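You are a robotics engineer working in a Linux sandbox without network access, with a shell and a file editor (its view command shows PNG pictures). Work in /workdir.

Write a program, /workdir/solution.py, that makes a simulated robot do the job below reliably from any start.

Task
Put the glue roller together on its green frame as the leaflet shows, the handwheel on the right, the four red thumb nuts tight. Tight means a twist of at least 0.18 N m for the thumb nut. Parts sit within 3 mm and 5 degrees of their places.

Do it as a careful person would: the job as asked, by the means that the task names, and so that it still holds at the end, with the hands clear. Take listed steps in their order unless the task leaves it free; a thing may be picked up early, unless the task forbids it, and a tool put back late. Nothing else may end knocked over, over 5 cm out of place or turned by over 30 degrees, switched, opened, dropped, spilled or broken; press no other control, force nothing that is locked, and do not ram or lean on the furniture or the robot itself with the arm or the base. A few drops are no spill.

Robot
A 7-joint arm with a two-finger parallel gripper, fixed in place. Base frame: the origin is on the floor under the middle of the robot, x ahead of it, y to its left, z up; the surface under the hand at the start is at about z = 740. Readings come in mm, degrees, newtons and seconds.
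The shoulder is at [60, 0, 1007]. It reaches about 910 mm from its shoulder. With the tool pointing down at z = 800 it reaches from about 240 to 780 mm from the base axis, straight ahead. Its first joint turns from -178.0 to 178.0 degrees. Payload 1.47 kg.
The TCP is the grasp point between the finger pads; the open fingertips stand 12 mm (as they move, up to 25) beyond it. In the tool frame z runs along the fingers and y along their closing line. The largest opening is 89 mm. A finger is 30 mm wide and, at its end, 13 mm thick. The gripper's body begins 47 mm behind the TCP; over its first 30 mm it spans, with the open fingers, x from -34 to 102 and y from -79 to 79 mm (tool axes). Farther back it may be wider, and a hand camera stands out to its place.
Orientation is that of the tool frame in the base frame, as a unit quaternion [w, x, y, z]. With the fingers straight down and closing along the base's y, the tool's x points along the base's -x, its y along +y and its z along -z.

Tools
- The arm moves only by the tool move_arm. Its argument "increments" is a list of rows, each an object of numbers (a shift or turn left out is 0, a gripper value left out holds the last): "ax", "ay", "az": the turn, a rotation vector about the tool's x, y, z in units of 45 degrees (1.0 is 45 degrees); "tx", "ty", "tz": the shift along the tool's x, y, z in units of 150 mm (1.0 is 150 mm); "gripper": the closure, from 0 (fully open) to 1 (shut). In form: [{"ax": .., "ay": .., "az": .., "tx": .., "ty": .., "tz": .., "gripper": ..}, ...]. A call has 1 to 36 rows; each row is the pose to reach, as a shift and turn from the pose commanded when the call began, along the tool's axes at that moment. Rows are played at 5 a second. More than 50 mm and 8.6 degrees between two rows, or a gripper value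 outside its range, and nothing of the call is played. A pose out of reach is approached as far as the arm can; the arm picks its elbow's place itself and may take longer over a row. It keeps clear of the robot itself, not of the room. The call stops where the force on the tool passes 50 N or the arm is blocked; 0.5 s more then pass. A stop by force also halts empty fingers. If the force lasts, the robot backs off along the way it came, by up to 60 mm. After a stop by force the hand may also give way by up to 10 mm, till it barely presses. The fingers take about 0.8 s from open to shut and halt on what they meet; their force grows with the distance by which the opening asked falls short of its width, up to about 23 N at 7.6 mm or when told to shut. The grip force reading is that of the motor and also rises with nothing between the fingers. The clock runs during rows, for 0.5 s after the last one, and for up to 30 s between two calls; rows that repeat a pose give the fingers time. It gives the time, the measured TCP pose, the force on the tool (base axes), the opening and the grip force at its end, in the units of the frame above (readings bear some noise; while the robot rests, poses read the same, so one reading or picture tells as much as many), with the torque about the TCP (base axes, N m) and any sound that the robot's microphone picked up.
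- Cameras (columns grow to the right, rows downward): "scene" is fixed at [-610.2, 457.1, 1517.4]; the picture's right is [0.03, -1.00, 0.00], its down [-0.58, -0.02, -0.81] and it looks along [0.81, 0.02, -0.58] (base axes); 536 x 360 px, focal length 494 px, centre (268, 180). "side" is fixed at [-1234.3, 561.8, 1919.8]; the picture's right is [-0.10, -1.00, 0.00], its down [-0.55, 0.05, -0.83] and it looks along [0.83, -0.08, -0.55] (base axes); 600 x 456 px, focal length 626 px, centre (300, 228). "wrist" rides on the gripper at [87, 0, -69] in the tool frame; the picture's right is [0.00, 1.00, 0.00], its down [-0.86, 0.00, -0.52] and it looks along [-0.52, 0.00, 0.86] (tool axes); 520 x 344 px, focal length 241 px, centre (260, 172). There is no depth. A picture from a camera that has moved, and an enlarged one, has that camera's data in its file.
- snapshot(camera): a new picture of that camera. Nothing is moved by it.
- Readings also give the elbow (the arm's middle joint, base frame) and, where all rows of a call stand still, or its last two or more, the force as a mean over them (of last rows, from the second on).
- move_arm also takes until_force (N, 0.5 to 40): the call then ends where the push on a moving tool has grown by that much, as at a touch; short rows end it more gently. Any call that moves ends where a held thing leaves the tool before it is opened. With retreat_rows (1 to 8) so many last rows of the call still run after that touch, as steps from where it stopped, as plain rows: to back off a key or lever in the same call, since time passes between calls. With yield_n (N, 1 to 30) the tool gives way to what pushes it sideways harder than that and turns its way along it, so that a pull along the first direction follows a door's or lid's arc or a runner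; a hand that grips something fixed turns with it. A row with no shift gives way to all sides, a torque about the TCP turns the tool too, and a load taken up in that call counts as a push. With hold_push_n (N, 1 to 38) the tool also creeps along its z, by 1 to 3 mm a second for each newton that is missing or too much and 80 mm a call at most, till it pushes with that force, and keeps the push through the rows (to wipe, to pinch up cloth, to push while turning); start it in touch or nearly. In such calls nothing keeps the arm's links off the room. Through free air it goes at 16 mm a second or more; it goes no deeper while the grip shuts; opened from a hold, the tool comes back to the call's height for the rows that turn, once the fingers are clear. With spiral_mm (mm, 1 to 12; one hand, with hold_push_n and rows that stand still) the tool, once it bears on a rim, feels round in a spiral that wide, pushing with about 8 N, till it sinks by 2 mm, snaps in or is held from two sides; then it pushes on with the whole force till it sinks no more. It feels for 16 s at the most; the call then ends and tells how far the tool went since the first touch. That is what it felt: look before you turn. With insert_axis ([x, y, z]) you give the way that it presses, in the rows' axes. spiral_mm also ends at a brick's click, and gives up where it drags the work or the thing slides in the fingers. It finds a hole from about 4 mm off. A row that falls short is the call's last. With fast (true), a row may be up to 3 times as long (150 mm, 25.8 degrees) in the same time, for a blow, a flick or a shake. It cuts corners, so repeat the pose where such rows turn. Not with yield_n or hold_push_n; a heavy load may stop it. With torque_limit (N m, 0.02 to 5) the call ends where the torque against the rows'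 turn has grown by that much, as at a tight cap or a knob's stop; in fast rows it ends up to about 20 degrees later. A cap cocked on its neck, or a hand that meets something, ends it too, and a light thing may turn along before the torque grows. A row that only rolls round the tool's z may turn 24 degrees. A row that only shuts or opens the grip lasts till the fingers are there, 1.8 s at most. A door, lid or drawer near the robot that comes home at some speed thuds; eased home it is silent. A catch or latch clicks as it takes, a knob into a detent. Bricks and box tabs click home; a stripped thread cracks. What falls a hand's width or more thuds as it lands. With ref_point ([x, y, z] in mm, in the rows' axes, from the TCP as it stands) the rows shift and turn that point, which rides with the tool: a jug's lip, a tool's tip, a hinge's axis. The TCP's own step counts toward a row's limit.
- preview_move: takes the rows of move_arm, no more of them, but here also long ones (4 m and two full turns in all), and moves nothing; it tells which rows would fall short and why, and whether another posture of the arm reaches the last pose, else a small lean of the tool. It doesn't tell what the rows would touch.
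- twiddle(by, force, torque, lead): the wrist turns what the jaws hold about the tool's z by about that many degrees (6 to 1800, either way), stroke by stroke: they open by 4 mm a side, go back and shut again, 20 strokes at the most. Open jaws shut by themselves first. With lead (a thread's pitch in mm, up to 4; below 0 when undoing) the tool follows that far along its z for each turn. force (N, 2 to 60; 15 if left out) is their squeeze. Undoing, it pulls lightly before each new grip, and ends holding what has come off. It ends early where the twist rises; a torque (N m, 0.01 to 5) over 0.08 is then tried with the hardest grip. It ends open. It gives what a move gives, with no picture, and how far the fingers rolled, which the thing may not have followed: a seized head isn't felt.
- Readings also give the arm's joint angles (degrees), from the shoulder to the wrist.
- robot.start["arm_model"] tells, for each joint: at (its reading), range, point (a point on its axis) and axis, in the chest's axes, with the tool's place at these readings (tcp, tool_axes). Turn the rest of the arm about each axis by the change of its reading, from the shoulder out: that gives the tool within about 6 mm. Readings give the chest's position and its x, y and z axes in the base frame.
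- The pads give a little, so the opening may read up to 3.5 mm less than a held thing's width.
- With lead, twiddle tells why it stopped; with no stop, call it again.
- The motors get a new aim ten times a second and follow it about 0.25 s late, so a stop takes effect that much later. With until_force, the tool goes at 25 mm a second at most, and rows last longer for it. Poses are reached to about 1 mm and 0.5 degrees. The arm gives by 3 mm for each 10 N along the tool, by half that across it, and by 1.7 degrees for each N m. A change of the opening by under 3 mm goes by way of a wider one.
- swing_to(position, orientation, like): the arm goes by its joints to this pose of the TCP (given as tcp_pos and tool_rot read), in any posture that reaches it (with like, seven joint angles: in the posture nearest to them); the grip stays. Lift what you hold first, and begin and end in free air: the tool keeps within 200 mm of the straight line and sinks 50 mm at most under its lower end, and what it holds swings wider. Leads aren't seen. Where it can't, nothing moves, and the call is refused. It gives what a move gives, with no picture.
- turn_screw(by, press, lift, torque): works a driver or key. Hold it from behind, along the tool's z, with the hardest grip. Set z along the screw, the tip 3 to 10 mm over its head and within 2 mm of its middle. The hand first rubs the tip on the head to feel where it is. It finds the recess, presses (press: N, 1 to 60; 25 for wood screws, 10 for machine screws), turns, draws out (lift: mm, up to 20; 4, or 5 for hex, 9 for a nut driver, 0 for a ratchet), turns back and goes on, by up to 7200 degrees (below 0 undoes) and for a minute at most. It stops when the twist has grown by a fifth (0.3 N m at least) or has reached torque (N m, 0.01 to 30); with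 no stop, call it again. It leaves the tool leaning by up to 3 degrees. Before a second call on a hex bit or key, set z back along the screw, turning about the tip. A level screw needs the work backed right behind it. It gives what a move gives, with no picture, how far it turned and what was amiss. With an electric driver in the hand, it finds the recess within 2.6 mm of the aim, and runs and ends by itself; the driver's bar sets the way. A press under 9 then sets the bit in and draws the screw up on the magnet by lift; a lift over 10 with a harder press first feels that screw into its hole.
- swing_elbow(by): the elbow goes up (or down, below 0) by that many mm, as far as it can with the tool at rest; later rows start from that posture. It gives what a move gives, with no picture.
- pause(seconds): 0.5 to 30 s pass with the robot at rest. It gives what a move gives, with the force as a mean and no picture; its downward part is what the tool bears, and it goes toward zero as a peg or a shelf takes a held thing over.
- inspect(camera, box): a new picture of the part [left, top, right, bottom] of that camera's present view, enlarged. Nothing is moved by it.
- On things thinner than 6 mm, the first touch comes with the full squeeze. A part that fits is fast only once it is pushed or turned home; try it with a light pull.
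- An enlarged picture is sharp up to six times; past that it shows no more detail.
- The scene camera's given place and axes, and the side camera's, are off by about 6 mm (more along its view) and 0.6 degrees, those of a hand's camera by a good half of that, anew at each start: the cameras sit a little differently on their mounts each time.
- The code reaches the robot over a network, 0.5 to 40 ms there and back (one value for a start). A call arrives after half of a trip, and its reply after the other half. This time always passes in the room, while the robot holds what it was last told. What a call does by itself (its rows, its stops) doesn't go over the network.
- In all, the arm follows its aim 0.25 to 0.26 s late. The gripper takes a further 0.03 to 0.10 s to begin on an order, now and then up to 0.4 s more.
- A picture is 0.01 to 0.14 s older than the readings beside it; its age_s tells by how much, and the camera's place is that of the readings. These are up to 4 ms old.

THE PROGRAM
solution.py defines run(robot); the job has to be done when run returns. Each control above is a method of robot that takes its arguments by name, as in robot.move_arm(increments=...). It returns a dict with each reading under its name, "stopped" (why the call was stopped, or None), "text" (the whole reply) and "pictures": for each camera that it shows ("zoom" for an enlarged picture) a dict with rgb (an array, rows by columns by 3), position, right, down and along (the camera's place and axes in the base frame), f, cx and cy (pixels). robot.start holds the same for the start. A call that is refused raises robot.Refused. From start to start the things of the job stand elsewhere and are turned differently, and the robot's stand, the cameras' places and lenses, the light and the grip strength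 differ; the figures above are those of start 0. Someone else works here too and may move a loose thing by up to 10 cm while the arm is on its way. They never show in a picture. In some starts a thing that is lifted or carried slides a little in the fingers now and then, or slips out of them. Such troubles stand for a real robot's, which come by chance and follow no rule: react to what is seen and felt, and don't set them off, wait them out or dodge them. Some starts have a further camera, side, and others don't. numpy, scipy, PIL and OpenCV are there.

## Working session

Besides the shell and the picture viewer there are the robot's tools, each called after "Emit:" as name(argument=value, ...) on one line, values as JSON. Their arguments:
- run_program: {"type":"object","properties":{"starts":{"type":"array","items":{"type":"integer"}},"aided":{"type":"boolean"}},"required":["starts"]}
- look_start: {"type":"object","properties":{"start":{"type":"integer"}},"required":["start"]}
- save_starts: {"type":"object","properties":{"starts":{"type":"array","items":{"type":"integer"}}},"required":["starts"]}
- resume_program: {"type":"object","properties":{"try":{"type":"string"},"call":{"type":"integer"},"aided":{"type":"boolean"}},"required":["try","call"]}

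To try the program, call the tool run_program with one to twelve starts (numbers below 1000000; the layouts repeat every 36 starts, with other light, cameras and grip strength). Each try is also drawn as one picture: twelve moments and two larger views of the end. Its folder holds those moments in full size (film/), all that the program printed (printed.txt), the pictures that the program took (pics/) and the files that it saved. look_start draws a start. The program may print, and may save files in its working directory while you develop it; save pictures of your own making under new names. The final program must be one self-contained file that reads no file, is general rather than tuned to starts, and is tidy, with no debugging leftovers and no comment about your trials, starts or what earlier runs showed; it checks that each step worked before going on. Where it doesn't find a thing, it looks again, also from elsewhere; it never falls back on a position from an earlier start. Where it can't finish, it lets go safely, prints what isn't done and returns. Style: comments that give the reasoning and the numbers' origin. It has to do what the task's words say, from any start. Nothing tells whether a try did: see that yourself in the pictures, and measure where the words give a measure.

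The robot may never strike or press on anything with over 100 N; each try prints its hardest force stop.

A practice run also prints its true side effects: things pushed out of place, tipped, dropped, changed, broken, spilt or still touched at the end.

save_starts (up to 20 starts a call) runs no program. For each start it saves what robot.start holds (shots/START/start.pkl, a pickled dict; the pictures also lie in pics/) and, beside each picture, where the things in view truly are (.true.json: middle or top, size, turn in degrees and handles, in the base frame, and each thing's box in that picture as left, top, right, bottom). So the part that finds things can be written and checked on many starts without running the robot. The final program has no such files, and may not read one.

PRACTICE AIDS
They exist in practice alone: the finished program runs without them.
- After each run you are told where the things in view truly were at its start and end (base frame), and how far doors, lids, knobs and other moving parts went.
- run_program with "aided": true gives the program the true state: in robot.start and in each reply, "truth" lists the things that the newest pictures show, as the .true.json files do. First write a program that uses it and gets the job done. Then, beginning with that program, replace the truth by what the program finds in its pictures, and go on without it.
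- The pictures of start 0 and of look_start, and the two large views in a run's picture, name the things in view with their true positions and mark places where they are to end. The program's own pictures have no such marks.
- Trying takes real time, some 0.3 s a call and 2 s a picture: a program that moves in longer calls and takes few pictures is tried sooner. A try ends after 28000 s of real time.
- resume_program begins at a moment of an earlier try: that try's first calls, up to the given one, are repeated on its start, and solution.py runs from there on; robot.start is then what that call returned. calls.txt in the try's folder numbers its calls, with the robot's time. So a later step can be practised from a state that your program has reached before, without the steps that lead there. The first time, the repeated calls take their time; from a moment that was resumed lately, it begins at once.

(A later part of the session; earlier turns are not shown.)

Emit:
run_program(starts=[121,122,129,133,138,140,141,142,128,134,143], aided=true)

```text
start 121: the program ran to its end; ended at 2446 s after 810 calls; force stops 0; side effects: none; picture: runs/030_start121/film.png
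truly, at the start (base frame, mm): steel glue roller middle [135.0, 472.0, 778.0], turned -45.0 degrees; rubber roller middle [188.0, 541.0, 778.0], turned -45.0 degrees; glue trough middle [256.0, 595.0, 754.0], turned -45.0 degrees; feed table middle [602.0, 12.0, 767.0], turned 161.0 degrees; orange wiper bar middle [467.0, 424.0, 765.0], turned -45.0 degrees; brass bearing block middle [416.0, 177.0, 750.0], turned -48.0 degrees; white spacer block middle [770.0, 272.0, 777.0], turned 73.0 degrees; black bearing block middle [473.0, 200.0, 751.0], turned 175.0 degrees; bridge bar middle [689.0, 173.0, 761.0], turned -45.0 degrees; brass bearing block middle [668.0, 354.0, 750.0], turned -85.0 degrees; white spacer block middle [760.0, -5.0, 777.0], turned -93.0 degrees; black bearing block middle [795.0, 213.0, 751.0], turned -60.0 degrees; bridge bar middle [725.0, 138.0, 761.0], turned -45.0 degrees; thumb nut middle [533.0, 254.0, 748.0], turned 57.0 degrees; thumb nut middle [563.0, 193.0, 748.0], turned 127.0 degrees; thumb nut middle [556.0, 413.0, 748.0], turned 48.0 degrees
truly, at the end (base frame, mm): steel glue roller middle [391.0, 331.0, 789.0], turned -45.0 degrees; rubber roller middle [382.0, 340.0, 863.0], turned -45.0 degrees; glue trough middle [382.0, 340.0, 766.0], turned -45.0 degrees; feed table middle [326.0, 283.0, 816.0], turned -45.0 degrees; orange wiper bar middle [402.0, 360.0, 803.0], turned -45.0 degrees; brass bearing block middle [322.0, 400.0, 780.0], turned -45.0 degrees; white spacer block middle [442.0, 279.0, 827.0], turned -45.0 degrees; black bearing block middle [442.0, 279.0, 874.0], turned -45.0 degrees; bridge bar middle [323.0, 399.0, 889.0], turned -45.0 degrees; brass bearing block middle [442.0, 279.0, 780.0],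 turned 135.0 degrees; white spacer block middle [322.0, 400.0, 827.0], turned -45.0 degrees; black bearing block middle [322.0, 399.0, 874.0], turned -45.0 degrees; bridge bar middle [442.0, 278.0, 889.0], turned -45.0 degrees; thumb nut middle [465.0, 303.0, 902.0], turned 35.0 degrees; thumb nut middle [298.0, 376.0, 902.0], turned 104.0 degrees; thumb nut middle [419.0, 256.0, 902.0], turned 27.0 degrees
The glue roller is together; the thumb nuts bore 0.30, 0.30, 0.30, 0.30 N m.
{'aside': 193, 'swings': 5, 'back': 141} 2419 {'move_arm': (624, 1017), 'swing_elbow': (5, 6), 'snapshot': (2, 4), 'inspect': (163, 91), 'twiddle': (16, 631)}

start 122: the program ran to its end; ended at 2294 s after 773 calls; force stops 0; side effects: none; picture: runs/030_start122/film.png
truly, at the start (base frame, mm): steel glue roller middle [65.0, 543.0, 778.0], turned -45.0 degrees; rubber roller middle [117.0, 612.0, 778.0], turned -45.0 degrees; glue trough middle [194.0, 644.0, 754.0], turned -46.0 degrees; feed table middle [528.0, 142.0, 761.0], turned -103.0 degrees; orange wiper bar middle [396.0, 495.0, 765.0], turned -45.0 degrees; brass bearing block middle [500.0, 256.0, 750.0], turned 174.0 degrees; white spacer block middle [676.0, 132.0, 777.0], turned -41.0 degrees; black bearing block middle [404.0, 250.0, 751.0], turned -54.0 degrees; bridge bar middle [619.0, 244.0, 761.0], turned -45.0 degrees; brass bearing block middle [602.0, 338.0, 750.0], turned 139.0 degrees; white spacer block middle [435.0, 209.0, 777.0], turned -139.0 degrees; black bearing block middle [405.0, 598.0, 751.0], turned 73.0 degrees; bridge bar middle [654.0, 208.0, 761.0], turned -45.0 degrees; thumb nut middle [461.0, 331.0, 748.0], turned -168.0 degrees; thumb nut middle [541.0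, 322.0, 748.0], turned 44.0 degrees; thumb nut middle [499.0, 531.0, 748.0], turned 180.0 degrees
truly, at the end (base frame, mm): steel glue roller middle [320.0, 402.0, 789.0], turned -45.0 degrees; rubber roller middle [312.0, 410.0, 863.0], turned -45.0 degrees; glue trough middle [311.0, 411.0, 766.0], turned -45.0 degrees; feed table middle [255.0, 354.0, 816.0], turned -45.0 degrees; orange wiper bar middle [331.0, 430.0, 803.0], turned -45.0 degrees; brass bearing block middle [371.0, 350.0, 780.0], turned 135.0 degrees; white spacer block middle [251.0, 470.0, 826.0], turned -45.0 degrees; black bearing block middle [371.0, 350.0, 874.0], turned -45.0 degrees; bridge bar middle [251.0, 470.0, 889.0], turned -45.0 degrees; brass bearing block middle [251.0, 470.0, 780.0], turned 135.0 degrees; white spacer block middle [372.0, 350.0, 827.0], turned -45.0 degrees; black bearing block middle [252.0, 470.0, 874.0], turned 135.0 degrees; bridge bar middle [372.0, 349.0, 889.0], turned -45.0 degrees; thumb nut middle [395.0, 373.0, 902.0], turned -169.0 degrees; thumb nut middle [228.0, 447.0, 902.0], turned 19.0 degrees; thumb nut middle [274.0, 494.0, 902.0], turned -20.0 degrees
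The glue roller is together; the thumb nuts bore 0.30, 0.30, 0.30, 0.30 N m.
{'aside': 175, 'swings': 5, 'back': 102} 2090 {'move_arm': (589, 874), 'swing_elbow': (5, 4), 'snapshot': (2, 4), 'inspect': (161, 89), 'twiddle': (16, 567)}

start 129: the program ran to its end; ended at 2590 s after 874 calls; force stops 0; side effects: none; picture: runs/030_start129/film.png
truly, at the start (base frame, mm): steel glue roller middle [100.0, 436.0, 778.0], turned -45.0 degrees; rubber roller middle [153.0, 506.0, 778.0], turned -45.0 degrees; glue trough middle [273.0, 518.0, 754.0], turned -45.0 degrees; feed table middle [608.0, -91.0, 760.0], turned -36.0 degrees; orange wiper bar middle [431.0, 389.0, 765.0], turned -45.0 degrees; brass bearing block middle [489.0, 69.0, 750.0], turned -156.0 degrees; white spacer block middle [731.0, 27.0, 777.0], turned -18.0 degrees; black bearing block middle [663.0, 230.0, 751.0], turned -93.0 degrees; bridge bar middle [654.0, 138.0, 761.0], turned -45.0 degrees; brass bearing block middle [435.0, 109.0, 750.0], turned -140.0 degrees; white spacer block middle [537.0, 16.0, 777.0], turned -77.0 degrees; black bearing block middle [607.0, 324.0, 751.0], turned -176.0 degrees; bridge bar middle [689.0, 102.0, 761.0], turned -45.0 degrees; thumb nut middle [449.0, 169.0, 748.0], turned 69.0 degrees; thumb nut middle [543.0, 252.0, 748.0], turned -17.0 degrees; thumb nut middle [503.0, 300.0, 748.0], turned 172.0 degrees
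truly, at the end (base frame, mm): steel glue roller middle [355.0, 296.0, 789.0], turned -45.0 degrees; rubber roller middle [347.0, 304.0, 863.0], turned -45.0 degrees; glue trough middle [347.0, 303.0, 766.0], turned -45.0 degrees; feed table middle [290.0, 247.0, 816.0], turned 135.0 degrees; orange wiper bar middle [367.0, 324.0, 803.0], turned -45.0 degrees; brass bearing block middle [287.0, 364.0, 780.0], turned 135.0 degrees; white spacer block middle [286.0, 364.0, 827.0], turned -45.0 degrees; black bearing block middle [286.0, 364.0, 874.0], turned -45.0 degrees; bridge bar middle [287.0, 364.0, 889.0], turned -45.0 degrees; brass bearing block middle [407.0, 244.0, 780.0], turned -45.0 degrees; white spacer block middle [407.0, 244.0, 827.0], turned -45.0 degrees; black bearing block middle [406.0, 244.0, 874.0], turned -45.0 degrees; bridge bar middle [407.0, 243.0, 889.0], turned -45.0 degrees; thumb nut middle [263.0, 341.0, 902.0], turned 105.0 degrees; thumb nut middle [430.0, 267.0, 902.0], turned -59.0 degrees; thumb nut middle [310.0, 387.0, 902.0], turned 125.0 degrees
brass bearing block: the arm was stopped: stopped in row 9: the held thing left the tool; the commanded pose is now the measured one
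brass bearing block: the fingers found no brass bearing block between them
brass bearing block: the brass bearing block slipped out of the fingers
The glue roller is together; the thumb nuts bore 0.30, 0.30, 0.30, 0.30 N m.
{'aside': 183, 'swings': 10, 'back': 118} 2527 {'move_arm': (644, 1026), 'swing_elbow': (10, 8), 'snapshot': (2, 2), 'inspect': (200, 108), 'swing_to': (1, 2), 'twiddle': (17, 639)}

start 133: the program ran to its end; ended at 3216 s after 1152 calls; force stops 0; side effects: none; picture: runs/030_start133/film.png
truly, at the start (base frame, mm): steel glue roller middle [719.0, 42.0, 778.0], turned -135.0 degrees; rubber roller middle [789.0, -11.0, 778.0], turned -135.0 degrees; glue trough middle [820.0, -88.0, 754.0], turned -132.0 degrees; feed table middle [219.0, -506.0, 755.0], turned 115.0 degrees; orange wiper bar middle [672.0, -290.0, 765.0], turned -135.0 degrees; brass bearing block middle [379.0, -266.0, 750.0], turned -34.0 degrees; white spacer block middle [465.0, -281.0, 777.0], turned 42.0 degrees; black bearing block middle [383.0, -356.0, 751.0], turned -106.0 degrees; bridge bar middle [421.0, -512.0, 761.0], turned -135.0 degrees; brass bearing block middle [614.0, -391.0, 750.0], turned 126.0 degrees; white spacer block middle [472.0, -428.0, 777.0], turned -10.0 degrees; black bearing block middle [510.0, -530.0, 751.0], turned 103.0 degrees; bridge bar middle [386.0, -548.0, 761.0], turned -135.0 degrees; thumb nut middle [526.0, -385.0, 748.0], turned -123.0 degrees; thumb nut middle [609.0, -461.0, 748.0], turned -67.0 degrees; thumb nut middle [587.0, -509.0, 748.0], turned -133.0 degrees
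truly, at the end (base frame, mm): steel glue roller middle [579.0, -213.0, 789.0], turned -135.0 degrees; rubber roller middle [586.0, -205.0, 863.0], turned -135.0 degrees; glue trough middle [588.0, -204.0, 766.0], turned 45.0 degrees; feed table middle [530.0, -148.0, 816.0], turned -135.0 degrees; orange wiper bar middle [606.0, -226.0, 803.0], turned -135.0 degrees; brass bearing block middle [527.0, -265.0, 780.0], turned 45.0 degrees; white spacer block middle [647.0, -145.0, 827.0], turned 45.0 degrees; black bearing block middle [526.0, -265.0, 874.0], turned -135.0 degrees; bridge bar middle [646.0, -145.0, 889.0], turned -135.0 degrees; brass bearing block middle [647.0, -145.0, 780.0], turned 45.0 degrees; white spacer block middle [527.0, -265.0, 827.0], turned 45.0 degrees; black bearing block middle [647.0, -144.0, 874.0], turned 45.0 degrees; bridge bar middle [526.0, -264.0, 889.0], turned -135.0 degrees; thumb nut middle [550.0, -288.0, 902.0], turned -171.0 degrees; thumb nut middle [624.0, -121.0, 902.0], turned -105.0 degrees; thumb nut middle [670.0, -168.0, 902.0], turned -143.0 degrees
black bearing block: the fingers found no black bearing block between them
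thumb nut: the arm was stopped: stopped in row 6: the held thing left the tool; the commanded pose is now the measured one
thumb nut: the arm was stopped: stopped in row 6: the held thing left the tool; the commanded pose is now the measured one
The glue roller is together; the thumb nuts bore 0.30, 0.30, 0.30, 0.30 N m.
{'aside': 162, 'swings': 6, 'back': 77} 2904 {'move_arm': (902, 1382), 'snapshot': (2, 2), 'inspect': (225, 116), 'swing_elbow': (6, 6), 'twiddle': (17, 641)}

start 138: the program ran to its end; ended at 2512 s after 851 calls; force stops 0; side effects: none; picture: runs/030_start138/film.png
truly, at the start (base frame, mm): steel glue roller middle [-6.0, 613.0, 778.0], turned -45.0 degrees; rubber roller middle [46.0, 683.0, 778.0], turned -45.0 degrees; glue trough middle [141.0, 695.0, 754.0], turned -45.0 degrees; feed table middle [363.0, 369.0, 757.0], turned -33.0 degrees; orange wiper bar middle [325.0, 566.0, 765.0], turned -45.0 degrees; brass bearing block middle [357.0, 233.0, 750.0], turned -40.0 degrees; white spacer block middle [594.0, 207.0, 777.0], turned -8.0 degrees; black bearing block middle [312.0, 535.0, 751.0], turned 54.0 degrees; bridge bar middle [548.0, 315.0, 761.0], turned -45.0 degrees; brass bearing block middle [642.0, 399.0, 750.0], turned 144.0 degrees; white spacer block middle [512.0, 498.0, 777.0], turned 137.0 degrees; black bearing block middle [446.0, 255.0, 751.0], turned -1.0 degrees; bridge bar middle [583.0, 279.0, 761.0], turned -45.0 degrees; thumb nut middle [405.0, 407.0, 748.0], turned 41.0 degrees; thumb nut middle [448.0, 358.0, 748.0], turned 41.0 degrees; thumb nut middle [422.0, 574.0, 748.0], turned -81.0 degrees
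truly, at the end (base frame, mm): steel glue roller middle [248.0, 472.0, 789.0], turned -45.0 degrees; rubber roller middle [240.0, 482.0, 863.0], turned -45.0 degrees; glue trough middle [241.0, 481.0, 766.0], turned 135.0 degrees; feed table middle [184.0, 424.0, 816.0], turned -45.0 degrees; orange wiper bar middle [260.0, 501.0, 803.0], turned -45.0 degrees; brass bearing block middle [301.0, 420.0, 780.0], turned -45.0 degrees; white spacer block middle [181.0, 541.0, 827.0], turned -45.0 degrees; black bearing block middle [301.0, 420.0, 874.0], turned -45.0 degrees; bridge bar middle [181.0, 540.0, 889.0], turned -45.0 degrees; brass bearing block middle [180.0, 541.0, 780.0], turned 135.0 degrees; white spacer block middle [301.0, 421.0, 827.0], turned 135.0 degrees; black bearing block middle [181.0, 541.0, 874.0], turned -45.0 degrees; bridge bar middle [300.0, 420.0, 889.0], turned -45.0 degrees; thumb nut middle [324.0, 444.0, 902.0], turned 19.0 degrees; thumb nut middle [277.0, 397.0, 902.0], turned -32.0 degrees; thumb nut middle [204.0, 564.0, 902.0], turned -165.0 degrees
The glue roller is together; the thumb nuts bore 0.30, 0.30, 0.30, 0.30 N m.
{'aside': 224, 'swings': 8, 'back': 101} 2472 {'move_arm': (648, 1036), 'snapshot': (2, 2), 'inspect': (176, 92), 'swing_elbow': (8, 6), 'swing_to': (1, 1), 'twiddle': (16, 629)}

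start 140: the program ran to its end; ended at 2676 s after 920 calls; force stops 0; side effects: none; picture: runs/030_start140/film.png
truly, at the start (base frame, mm): steel glue roller middle [135.0, 472.0, 778.0], turned -45.0 degrees; rubber roller middle [188.0, 541.0, 778.0], turned -45.0 degrees; glue trough middle [267.0, 574.0, 754.0], turned -45.0 degrees; feed table middle [601.0, 237.0, 759.0], turned 119.0 degrees; orange wiper bar middle [467.0, 424.0, 765.0], turned -45.0 degrees; brass bearing block middle [690.0, 234.0, 750.0], turned -17.0 degrees; white spacer block middle [542.0, 338.0, 777.0], turned 81.0 degrees; black bearing block middle [772.0, 31.0, 751.0], turned -25.0 degrees; bridge bar middle [689.0, 173.0, 761.0], turned -45.0 degrees; brass bearing block middle [393.0, 135.0, 750.0], turned -106.0 degrees; white spacer block middle [511.0, 176.0, 777.0], turned 91.0 degrees; black bearing block middle [673.0, 302.0, 751.0], turned 161.0 degrees; bridge bar middle [734.0, 129.0, 761.0], turned -44.0 degrees; thumb nut middle [471.0, 225.0, 748.0], turned 81.0 degrees; thumb nut middle [566.0, 219.0, 748.0], turned 103.0 degrees; thumb nut middle [625.0, 337.0, 748.0], turned -171.0 degrees
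truly, at the end (base frame, mm): steel glue roller middle [390.0, 332.0, 789.0], turned -45.0 degrees; rubber roller middle [382.0, 339.0, 863.0], turned -45.0 degrees; glue trough middle [382.0, 339.0, 766.0], turned -45.0 degrees; feed table middle [326.0, 282.0, 816.0], turned 135.0 degrees; orange wiper bar middle [402.0, 359.0, 803.0], turned -45.0 degrees; brass bearing block middle [442.0, 279.0, 780.0], turned -45.0 degrees; white spacer block middle [322.0, 399.0, 827.0], turned 135.0 degrees; black bearing block middle [442.0, 279.0, 874.0], turned -45.0 degrees; bridge bar middle [322.0, 398.0, 889.0], turned -45.0 degrees; brass bearing block middle [322.0, 400.0, 780.0], turned -45.0 degrees; white spacer block middle [442.0, 279.0, 827.0], turned 135.0 degrees; black bearing block middle [322.0, 399.0, 874.0], turned -45.0 degrees; bridge bar middle [442.0, 280.0, 889.0], turned -45.0 degrees; thumb nut middle [465.0, 303.0, 902.0], turned 102.0 degrees; thumb nut middle [419.0, 256.0, 902.0], turned 28.0 degrees; thumb nut middle [298.0, 376.0, 902.0], turned -169.0 degrees
feed table: the fingers found no feed table between them
orange wiper bar: the wiper bar does not pass between the posts
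The glue roller is together; the thumb nuts bore 0.30, 0.30, 0.30, 0.30 N m.
{'aside': 83, 'swings': 1, 'back': 142} 2490 {'move_arm': (713, 1054), 'snapshot': (2, 4), 'inspect': (187, 95), 'swing_elbow': (1, 0), 'twiddle': (17, 763)}

start 141: the program ran to its end; ended at 2467 s after 837 calls; force stops 0; side effects: none; picture: runs/030_start141/film.png
truly, at the start (base frame, mm): steel glue roller middle [719.0, 113.0, 778.0], turned -135.0 degrees; rubber roller middle [789.0, 60.0, 778.0], turned -135.0 degrees; glue trough middle [843.0, 2.0, 754.0], turned -132.0 degrees; feed table middle [179.0, -408.0, 759.0], turned -137.0 degrees; orange wiper bar middle [672.0, -219.0, 765.0], turned -135.0 degrees; brass bearing block middle [515.0, -339.0, 750.0], turned -86.0 degrees; white spacer block middle [571.0, -258.0, 777.0], turned 22.0 degrees; black bearing block middle [434.0, -202.0, 751.0], turned 170.0 degrees; bridge bar middle [421.0, -442.0, 761.0], turned -135.0 degrees; brass bearing block middle [740.0, -83.0, 750.0], turned -81.0 degrees; white spacer block middle [340.0, -319.0, 777.0], turned 109.0 degrees; black bearing block middle [597.0, -411.0, 751.0], turned 52.0 degrees; bridge bar middle [386.0, -477.0, 761.0], turned -135.0 degrees; thumb nut middle [391.0, -253.0, 748.0], turned 5.0 degrees; thumb nut middle [487.0, -418.0, 748.0], turned -12.0 degrees; thumb nut middle [730.0, -247.0, 748.0], turned 19.0 degrees
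truly, at the end (base frame, mm): steel glue roller middle [579.0, -143.0, 789.0], turned -135.0 degrees; rubber roller middle [588.0, -134.0, 863.0], turned -135.0 degrees; glue trough middle [587.0, -135.0, 766.0], turned -135.0 degrees; feed table middle [530.0, -78.0, 816.0], turned 45.0 degrees; orange wiper bar middle [607.0, -155.0, 803.0], turned -135.0 degrees; brass bearing block middle [527.0, -194.0, 780.0], turned -135.0 degrees; white spacer block middle [647.0, -74.0, 826.0], turned 45.0 degrees; black bearing block middle [647.0, -74.0, 874.0], turned -135.0 degrees; bridge bar middle [646.0, -75.0, 889.0], turned -135.0 degrees; brass bearing block middle [647.0, -74.0, 780.0], turned -135.0 degrees; white spacer block middle [527.0, -194.0, 826.0], turned 45.0 degrees; black bearing block middle [526.0, -194.0, 874.0], turned 45.0 degrees; bridge bar middle [526.0, -194.0, 889.0], turned -135.0 degrees; thumb nut middle [624.0, -51.0, 902.0], turned -17.0 degrees; thumb nut middle [504.0, -171.0, 902.0], turned 16.0 degrees; thumb nut middle [550.0, -218.0, 902.0], turned -56.0 degrees
glue trough: the fingers met something on the way to the glue trough
The glue roller is together; the thumb nuts bore 0.30, 0.30, 0.30, 0.30 N m.
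{'aside': 107, 'swings': 4, 'back': 100} 2088 {'move_arm': (647, 923), 'snapshot': (2, 2), 'inspect': (168, 93), 'swing_elbow': (4, 5), 'twiddle': (16, 571)}

start 142: the program ran to its end; ended at 2668 s after 929 calls; force stops 0; side effects: none; picture: runs/030_start142/film.png
truly, at the start (base frame, mm): steel glue roller middle [29.0, 507.0, 778.0], turned -45.0 degrees; rubber roller middle [82.0, 577.0, 778.0], turned -45.0 degrees; glue trough middle [188.0, 594.0, 754.0], turned -51.0 degrees; feed table middle [516.0, 98.0, 766.0], turned 154.0 degrees; orange wiper bar middle [361.0, 460.0, 765.0], turned -45.0 degrees; brass bearing block middle [414.0, 206.0, 750.0], turned -125.0 degrees; white spacer block middle [351.0, 186.0, 777.0], turned -31.0 degrees; black bearing block middle [186.0, 255.0, 751.0], turned 23.0 degrees; bridge bar middle [583.0, 208.0, 761.0], turned -45.0 degrees; brass bearing block middle [133.0, 316.0, 750.0], turned -5.0 degrees; white spacer block middle [421.0, 455.0, 777.0], turned -76.0 degrees; black bearing block middle [596.0, 354.0, 751.0], turned 79.0 degrees; bridge bar middle [614.0, 177.0, 761.0], turned -46.0 degrees; thumb nut middle [428.0, 331.0, 748.0], turned -112.0 degrees; thumb nut middle [499.0, 276.0, 748.0], turned 45.0 degrees; thumb nut middle [466.0, 421.0, 748.0], turned -109.0 degrees
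truly, at the end (base frame, mm): steel glue roller middle [284.0, 367.0, 789.0], turned -45.0 degrees; rubber roller middle [275.0, 375.0, 863.0], turned -45.0 degrees; glue trough middle [275.0, 375.0, 766.0], turned -45.0 degrees; feed table middle [219.0, 318.0, 816.0], turned -45.0 degrees; orange wiper bar middle [296.0, 394.0, 803.0], turned -45.0 degrees; brass bearing block middle [216.0, 435.0, 780.0], turned -46.0 degrees; white spacer block middle [336.0, 315.0, 827.0], turned -45.0 degrees; black bearing block middle [336.0, 314.0, 874.0], turned 135.0 degrees; bridge bar middle [335.0, 314.0, 889.0], turned 135.0 degrees; brass bearing block middle [336.0, 315.0, 780.0], turned -45.0 degrees; white spacer block middle [216.0, 435.0, 827.0], turned -45.0 degrees; black bearing block middle [216.0, 434.0, 874.0], turned 135.0 degrees; bridge bar middle [215.0, 435.0, 889.0], turned -45.0 degrees; thumb nut middle [239.0, 458.0, 902.0], turned 103.0 degrees; thumb nut middle [192.0, 411.0, 902.0], turned 11.0 degrees; thumb nut middle [359.0, 338.0, 902.0], turned 152.0 degrees
steel glue roller: the steel glue roller has slid in the fingers too far to be seated
black bearing block: the arm was stopped: stopped in row 9: the held thing left the tool; the commanded pose is now the measured one
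bridge bar: the arm was stopped: stopped in row 9: the held thing left the tool; the commanded pose is now the measured one
The glue roller is together; the thumb nuts bore 0.30, 0.30, 0.30, 0.30 N m.
{'aside': 129, 'swings': 7, 'back': 145} 2399 {'move_arm': (700, 1096), 'snapshot': (2, 3), 'inspect': (204, 105), 'swing_elbow': (7, 6), 'twiddle': (16, 591)}

start 128: the program ran to its end; ended at 2864 s after 960 calls; force stops 0; side effects: none; picture: runs/030_start128/film.png
truly, at the start (base frame, mm): steel glue roller middle [-6.0, 543.0, 778.0], turned -45.0 degrees; rubber roller middle [46.0, 612.0, 778.0], turned -45.0 degrees; glue trough middle [126.0, 645.0, 754.0], turned -48.0 degrees; feed table middle [268.0, 212.0, 758.0], turned 120.0 degrees; orange wiper bar middle [325.0, 495.0, 765.0], turned -45.0 degrees; brass bearing block middle [571.0, 69.0, 750.0], turned -132.0 degrees; white spacer block middle [625.0, 95.0, 777.0], turned -136.0 degrees; black bearing block middle [494.0, 380.0, 751.0], turned -3.0 degrees; bridge bar middle [548.0, 244.0, 761.0], turned -45.0 degrees; brass bearing block middle [649.0, 180.0, 750.0], turned 179.0 degrees; white spacer block middle [412.0, 151.0, 777.0], turned -75.0 degrees; black bearing block middle [124.0, 317.0, 751.0], turned -124.0 degrees; bridge bar middle [583.0, 209.0, 761.0], turned -45.0 degrees; thumb nut middle [404.0, 357.0, 748.0], turned -114.0 degrees; thumb nut middle [420.0, 475.0, 748.0], turned -153.0 degrees; thumb nut middle [448.0, 308.0, 748.0], turned 66.0 degrees
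truly, at the end (base frame, mm): steel glue roller middle [248.0, 402.0, 789.0], turned -45.0 degrees; rubber roller middle [240.0, 411.0, 863.0], turned -45.0 degrees; glue trough middle [239.0, 410.0, 766.0], turned -45.0 degrees; feed table middle [184.0, 353.0, 816.0], turned 135.0 degrees; orange wiper bar middle [261.0, 430.0, 803.0], turned -45.0 degrees; brass bearing block middle [300.0, 350.0, 780.0], turned -45.0 degrees; white spacer block middle [181.0, 470.0, 827.0], turned -45.0 degrees; black bearing block middle [301.0, 350.0, 874.0], turned -45.0 degrees; bridge bar middle [301.0, 349.0, 889.0], turned -45.0 degrees; brass bearing block middle [180.0, 470.0, 780.0], turned 135.0 degrees; white spacer block middle [300.0, 350.0, 826.0], turned -45.0 degrees; black bearing block middle [181.0, 470.0, 874.0], turned 135.0 degrees; bridge bar middle [181.0, 470.0, 889.0], turned -45.0 degrees; thumb nut middle [157.0, 447.0, 902.0], turned -139.0 degrees; thumb nut middle [277.0, 327.0, 902.0], turned -157.0 degrees; thumb nut middle [204.0, 494.0, 902.0], turned 37.0 degrees
brass bearing block: the arm was stopped: stopped in row 7: the held thing left the tool; the commanded pose is now the measured one
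brass bearing block: the arm was stopped: stopped in row 1: the held thing left the tool; the commanded pose is now the measured one
brass bearing block: the brass bearing block slipped out of the fingers
glue trough: the fingers met something on the way to the glue trough
thumb nut: the arm was stopped: stopped in row 9: the held thing left the tool; the commanded pose is now the measured one
The glue roller is together; the thumb nuts bore 0.30, 0.30, 0.30, 0.30 N m.
{'aside': 214, 'swings': 15, 'back': 135} 2785 {'move_arm': (706, 1190), 'swing_elbow': (15, 12), 'snapshot': (2, 4), 'inspect': (221, 121), 'twiddle': (16, 615)}

start 134: the program ran to its end; ended at 2722 s after 983 calls; force stops 0; side effects: none; picture: runs/030_start134/film.png
truly, at the start (base frame, mm): steel glue roller middle [135.0, 613.0, 778.0], turned -45.0 degrees; rubber roller middle [188.0, 683.0, 778.0], turned -45.0 degrees; glue trough middle [532.0, 616.0, 754.0], turned -79.0 degrees; feed table middle [629.0, 124.0, 767.0], turned 48.0 degrees; orange wiper bar middle [467.0, 566.0, 765.0], turned -45.0 degrees; brass bearing block middle [678.0, 496.0, 750.0], turned -93.0 degrees; white spacer block middle [515.0, 232.0, 777.0], turned 24.0 degrees; black bearing block middle [437.0, 315.0, 751.0], turned -99.0 degrees; bridge bar middle [689.0, 315.0, 761.0], turned -45.0 degrees; brass bearing block middle [538.0, 289.0, 750.0], turned 127.0 degrees; white spacer block middle [490.0, 473.0, 777.0], turned 63.0 degrees; black bearing block middle [621.0, 427.0, 751.0], turned -48.0 degrees; bridge bar middle [721.0, 283.0, 761.0], turned -45.0 degrees; thumb nut middle [535.0, 443.0, 748.0], turned -143.0 degrees; thumb nut middle [545.0, 374.0, 748.0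], turned 77.0 degrees; thumb nut middle [599.0, 465.0, 748.0], turned -59.0 degrees
truly, at the end (base frame, mm): steel glue roller middle [391.0, 473.0, 789.0], turned -45.0 degrees; rubber roller middle [384.0, 480.0, 863.0], turned -45.0 degrees; glue trough middle [382.0, 482.0, 766.0], turned -45.0 degrees; feed table middle [325.0, 425.0, 816.0], turned 135.0 degrees; orange wiper bar middle [402.0, 501.0, 803.0], turned -45.0 degrees; brass bearing block middle [442.0, 421.0, 780.0], turned -45.0 degrees; white spacer block middle [322.0, 541.0, 827.0], turned -45.0 degrees; black bearing block middle [322.0, 540.0, 874.0], turned -45.0 degrees; bridge bar middle [323.0, 540.0, 889.0], turned -45.0 degrees; brass bearing block middle [322.0, 541.0, 780.0], turned 135.0 degrees; white spacer block middle [442.0, 421.0, 827.0], turned 135.0 degrees; black bearing block middle [442.0, 420.0, 874.0], turned -45.0 degrees; bridge bar middle [442.0, 419.0, 889.0], turned -45.0 degrees; thumb nut middle [345.0, 564.0, 902.0], turned -115.0 degrees; thumb nut middle [299.0, 518.0, 902.0], turned 44.0 degrees; thumb nut middle [465.0, 444.0, 902.0], turned -136.0 degrees
black bearing block: the fingers found no black bearing block between them
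The glue roller is together; the thumb nuts bore 0.30, 0.30, 0.30, 0.30 N m.
{'aside': 198, 'swings': 1, 'back': 93} 2417 {'move_arm': (779, 1128), 'swing_elbow': (1, 1), 'snapshot': (2, 2), 'inspect': (185, 99), 'twiddle': (16, 647)}

start 143: the program ran to its end; ended at 2485 s after 841 calls; force stops 0; side effects: none; picture: runs/030_start143/film.png
truly, at the start (base frame, mm): steel glue roller middle [29.0, 649.0, 778.0], turned -45.0 degrees; rubber roller middle [82.0, 718.0, 778.0], turned -45.0 degrees; glue trough middle [150.0, 759.0, 754.0], turned -41.0 degrees; feed table middle [643.0, 216.0, 755.0], turned 26.0 degrees; orange wiper bar middle [361.0, 601.0, 765.0], turned -45.0 degrees; brass bearing block middle [591.0, 518.0, 750.0], turned -91.0 degrees; white spacer block middle [489.0, 242.0, 777.0], turned -63.0 degrees; black bearing block middle [306.0, 337.0, 751.0], turned -92.0 degrees; bridge bar middle [583.0, 350.0, 761.0], turned -45.0 degrees; brass bearing block middle [341.0, 549.0, 750.0], turned -128.0 degrees; white spacer block middle [378.0, 367.0, 777.0], turned -100.0 degrees; black bearing block middle [463.0, 567.0, 751.0], turned 86.0 degrees; bridge bar middle [619.0, 315.0, 761.0], turned -45.0 degrees; thumb nut middle [395.0, 425.0, 748.0], turned 180.0 degrees; thumb nut middle [484.0, 368.0, 748.0], turned 95.0 degrees; thumb nut middle [423.0, 501.0, 748.0], turned -158.0 degrees
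truly, at the end (base frame, mm): steel glue roller middle [283.0, 508.0, 789.0], turned -45.0 degrees; rubber roller middle [277.0, 516.0, 863.0], turned -45.0 degrees; glue trough middle [276.0, 517.0, 766.0], turned -45.0 degrees; feed table middle [220.0, 460.0, 816.0], turned 135.0 degrees; orange wiper bar middle [296.0, 537.0, 803.0], turned -45.0 degrees; brass bearing block middle [336.0, 456.0, 780.0], turned -45.0 degrees; white spacer block middle [216.0, 576.0, 827.0], turned -45.0 degrees; black bearing block middle [216.0, 576.0, 874.0], turned -45.0 degrees; bridge bar middle [216.0, 575.0, 889.0], turned -45.0 degrees; brass bearing block middle [216.0, 576.0, 780.0], turned -45.0 degrees; white spacer block middle [336.0, 456.0, 827.0], turned -45.0 degrees; black bearing block middle [336.0, 456.0, 874.0], turned 135.0 degrees; bridge bar middle [336.0, 455.0, 889.0], turned -45.0 degrees; thumb nut middle [313.0, 433.0, 902.0], turned -164.0 degrees; thumb nut middle [239.0, 600.0, 902.0], turned 35.0 degrees; thumb nut middle [359.0, 479.0, 902.0], turned -136.0 degrees
The glue roller is together; the thumb nuts bore 0.30, 0.30, 0.30, 0.30 N m.
{'aside': 102, 'swings': 4, 'back': 51} 2309 {'move_arm': (645, 972), 'snapshot': (2, 5), 'inspect': (174, 94), 'swing_elbow': (4, 3), 'twiddle': (16, 625)}
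```

```bash
cd /workdir; cp -r src /tmp/src_030; mkdir -p dev/good; cat src/*.py > dev/good/src_030.py; for s in 141 128; do dev/L 030_start$s 220 | grep -B5 -A8 "met something"; echo; done; dev/L 030_start140 220 | grep -B6 -A8 "does not pass"; echo;  dev/L 030_start142 220 | grep -B5 -A9 "slid in"
```

```text
seat [-0.4, 0.4, -0.1, -0.0, 0.4, 0.5] 0.97 2
== glue trough 285.8
examined glue trough [0.2, -0.6, -0.0, -0.0, 0.0, 0.0] 0.84 2 [-276.8, 84.2, 0.1, 0.0, 0.0, -177.3] 0
plan glue trough aside 10.82 5 2
last look [0.8, 0.3, -0.0, 0.0, -0.0, -0.0] 0.6 0.6
PRINT glue trough: the fingers met something on the way to the glue trough
examined glue trough [0.0, 0.6, -0.0, -0.0, 0.0, 0.0] 0.86 2 [-276.9, 83.7, 0.1, 0.0, 0.0, -177.3] 0
plan glue trough aside 12.64 5 2
last look [0.0, 0.4, 0.0, 0.0, 0.0, -0.1] 0.81 0.81
in hand True 0.48 0.65 0.79 [0.7, -0.2, 5.4, -0.1, -1.2, 0.1]
examined glue trough [-0.2, 1.5, 0.0, -0.0, -0.0, 0.5] 0.83 2 [526.6, 104.6, 0.0, -0.0, -0.0, 60.5] 0
plan glue trough seat 5.54 8 58
last look [-0.7, -0.2, -0.0, -0.0, 0.0, -0.4] 0.64 0.64
in hand False 0.38 0.58 0.58 [0.6, -0.0, -1.1, -0.1, -0.4, 0.0]

seat [0.2, 0.2, -0.1, 0.0, 0.3, 0.2] 0.97 2
== glue trough 737.7
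examined glue trough [0.2, -1.1, -0.0, -0.0, 0.0, 0.0] 0.83 2 [-246.5, 84.7, -0.1, -0.0, -0.0, 177.2] 0
plan glue trough aside 8.17 5 2
last look [0.2, -0.7, 0.0, -0.0, -0.0, -0.2] 0.68 0.68
PRINT glue trough: the fingers met something on the way to the glue trough
examined glue trough [-0.3, -0.4, -0.0, -0.0, 0.0, 0.0] 0.83 2 [-246.1, 85.1, -0.1, -0.1, -0.0, 177.2] 0
plan glue trough aside 8.61 5 2
last look [1.3, -0.5, -0.0, -0.0, -0.0, -0.3] 0.61 0.61
in hand False 0.36 0.67 0.72 [1.7, -0.5, 0.5, 0.0, -0.4, 0.2]
examined glue trough [-0.3, -0.3, -0.0, -0.0, 0.0, 0.0] 0.85 2 [203.7, -4.3, -0.0, -0.0, 0.0, 0.0] 0
plan glue trough seat 6.06 8 58
last look [0.6, 0.2, -0.0, 0.0, 0.0, 0.4] 0.57 0.57
in hand False 0.52 0.61 0.63 [0.9, 0.0, -1.1, 0.1, 0.1, -0.0]

== orange wiper bar 686.6
examined orange wiper bar [0.5, -0.3, -0.0, -0.0, -0.0, -0.0] 0.97 2 [-0.5, 119.9, 7.9, -0.0, -0.0, -180.0] 0
plan orange wiper bar seat 7.52 8 6
last look [-0.4, 0.0, -0.0, 0.0, 0.0, -0.1] 0.99 0.99
in hand False 0.89 0.95 0.97 [-0.8, -0.0, -0.2, -0.4, 0.7, -0.0]
fall 0.0
PRINT orange wiper bar: the wiper bar does not pass between the posts
in hand False 0.98 1.0 0.95 [-0.4, -0.1, 0.5, 0.1, -0.2, 0.0]
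examined orange wiper bar [1.4, -0.2, -0.0, -0.0, -0.0, 0.0] 0.93 2 [-241.4, 92.2, -0.0, -0.0, 0.0, -180.0] 0
plan orange wiper bar seat 15.44 3.5 6
last look [0.2, -0.0, -0.0, 0.0, 0.0, 0.1] 0.98 0.98
in hand False 0.71 0.8 0.89 [-0.6, -0.6, 3.1, -0.0, 9.4, 0.4]
fall 0.0
down [0.1, -0.6, 0.0, 0.1, -0.0, 0.1] [ 0.23 -0.18 -0.15]
seat [-0.4, -0.3, -1.3, -0.5, -0.0, 0.1] 0.99 2

examined steel glue roller [0.1, 0.2, -0.0, -0.0, 0.0, 0.0] 0.83 2 [-280.2, -80.1, 37.9, -0.0, -0.0, 0.1] 0
plan steel glue roller seat 8.89 8 44
last look [0.3, -0.1, -0.0, -0.0, -0.0, -0.1] 0.88 0.88
in hand True 0.44 0.51 0.89 [2.2, 0.3, 0.8, -0.0, -3.9, -0.0]
fall 22.41
PRINT steel glue roller: the steel glue roller has slid in the fingers too far to be seated
in hand False 0.89 0.89 0.89 [0.5, -0.5, -0.2, -0.0, 0.1, -0.1]
examined steel glue roller [0.4, -0.5, -0.0, -0.0, -0.0, -0.1] 0.81 2 [-280.7, -79.8, 37.9, -0.0, 0.0, 179.9] 0
plan steel glue roller seat 7.84 8 44
last look [0.7, 0.3, -0.0, 0.0, -0.0, 0.2] 0.77 0.77
in hand False 0.86 0.87 0.86 [0.1, 0.4, -0.0, -0.0, 0.0, -0.1]
fall 0.0
down [-0.0, 0.5, 1.0, -0.2, -0.1, 0.1] [ 0.5 -0.78 -4.9 ]
seat [-0.9, 0.6, -0.0, 0.7, -0.1, 0.4] 0.85 2
== feed table 558.2
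```

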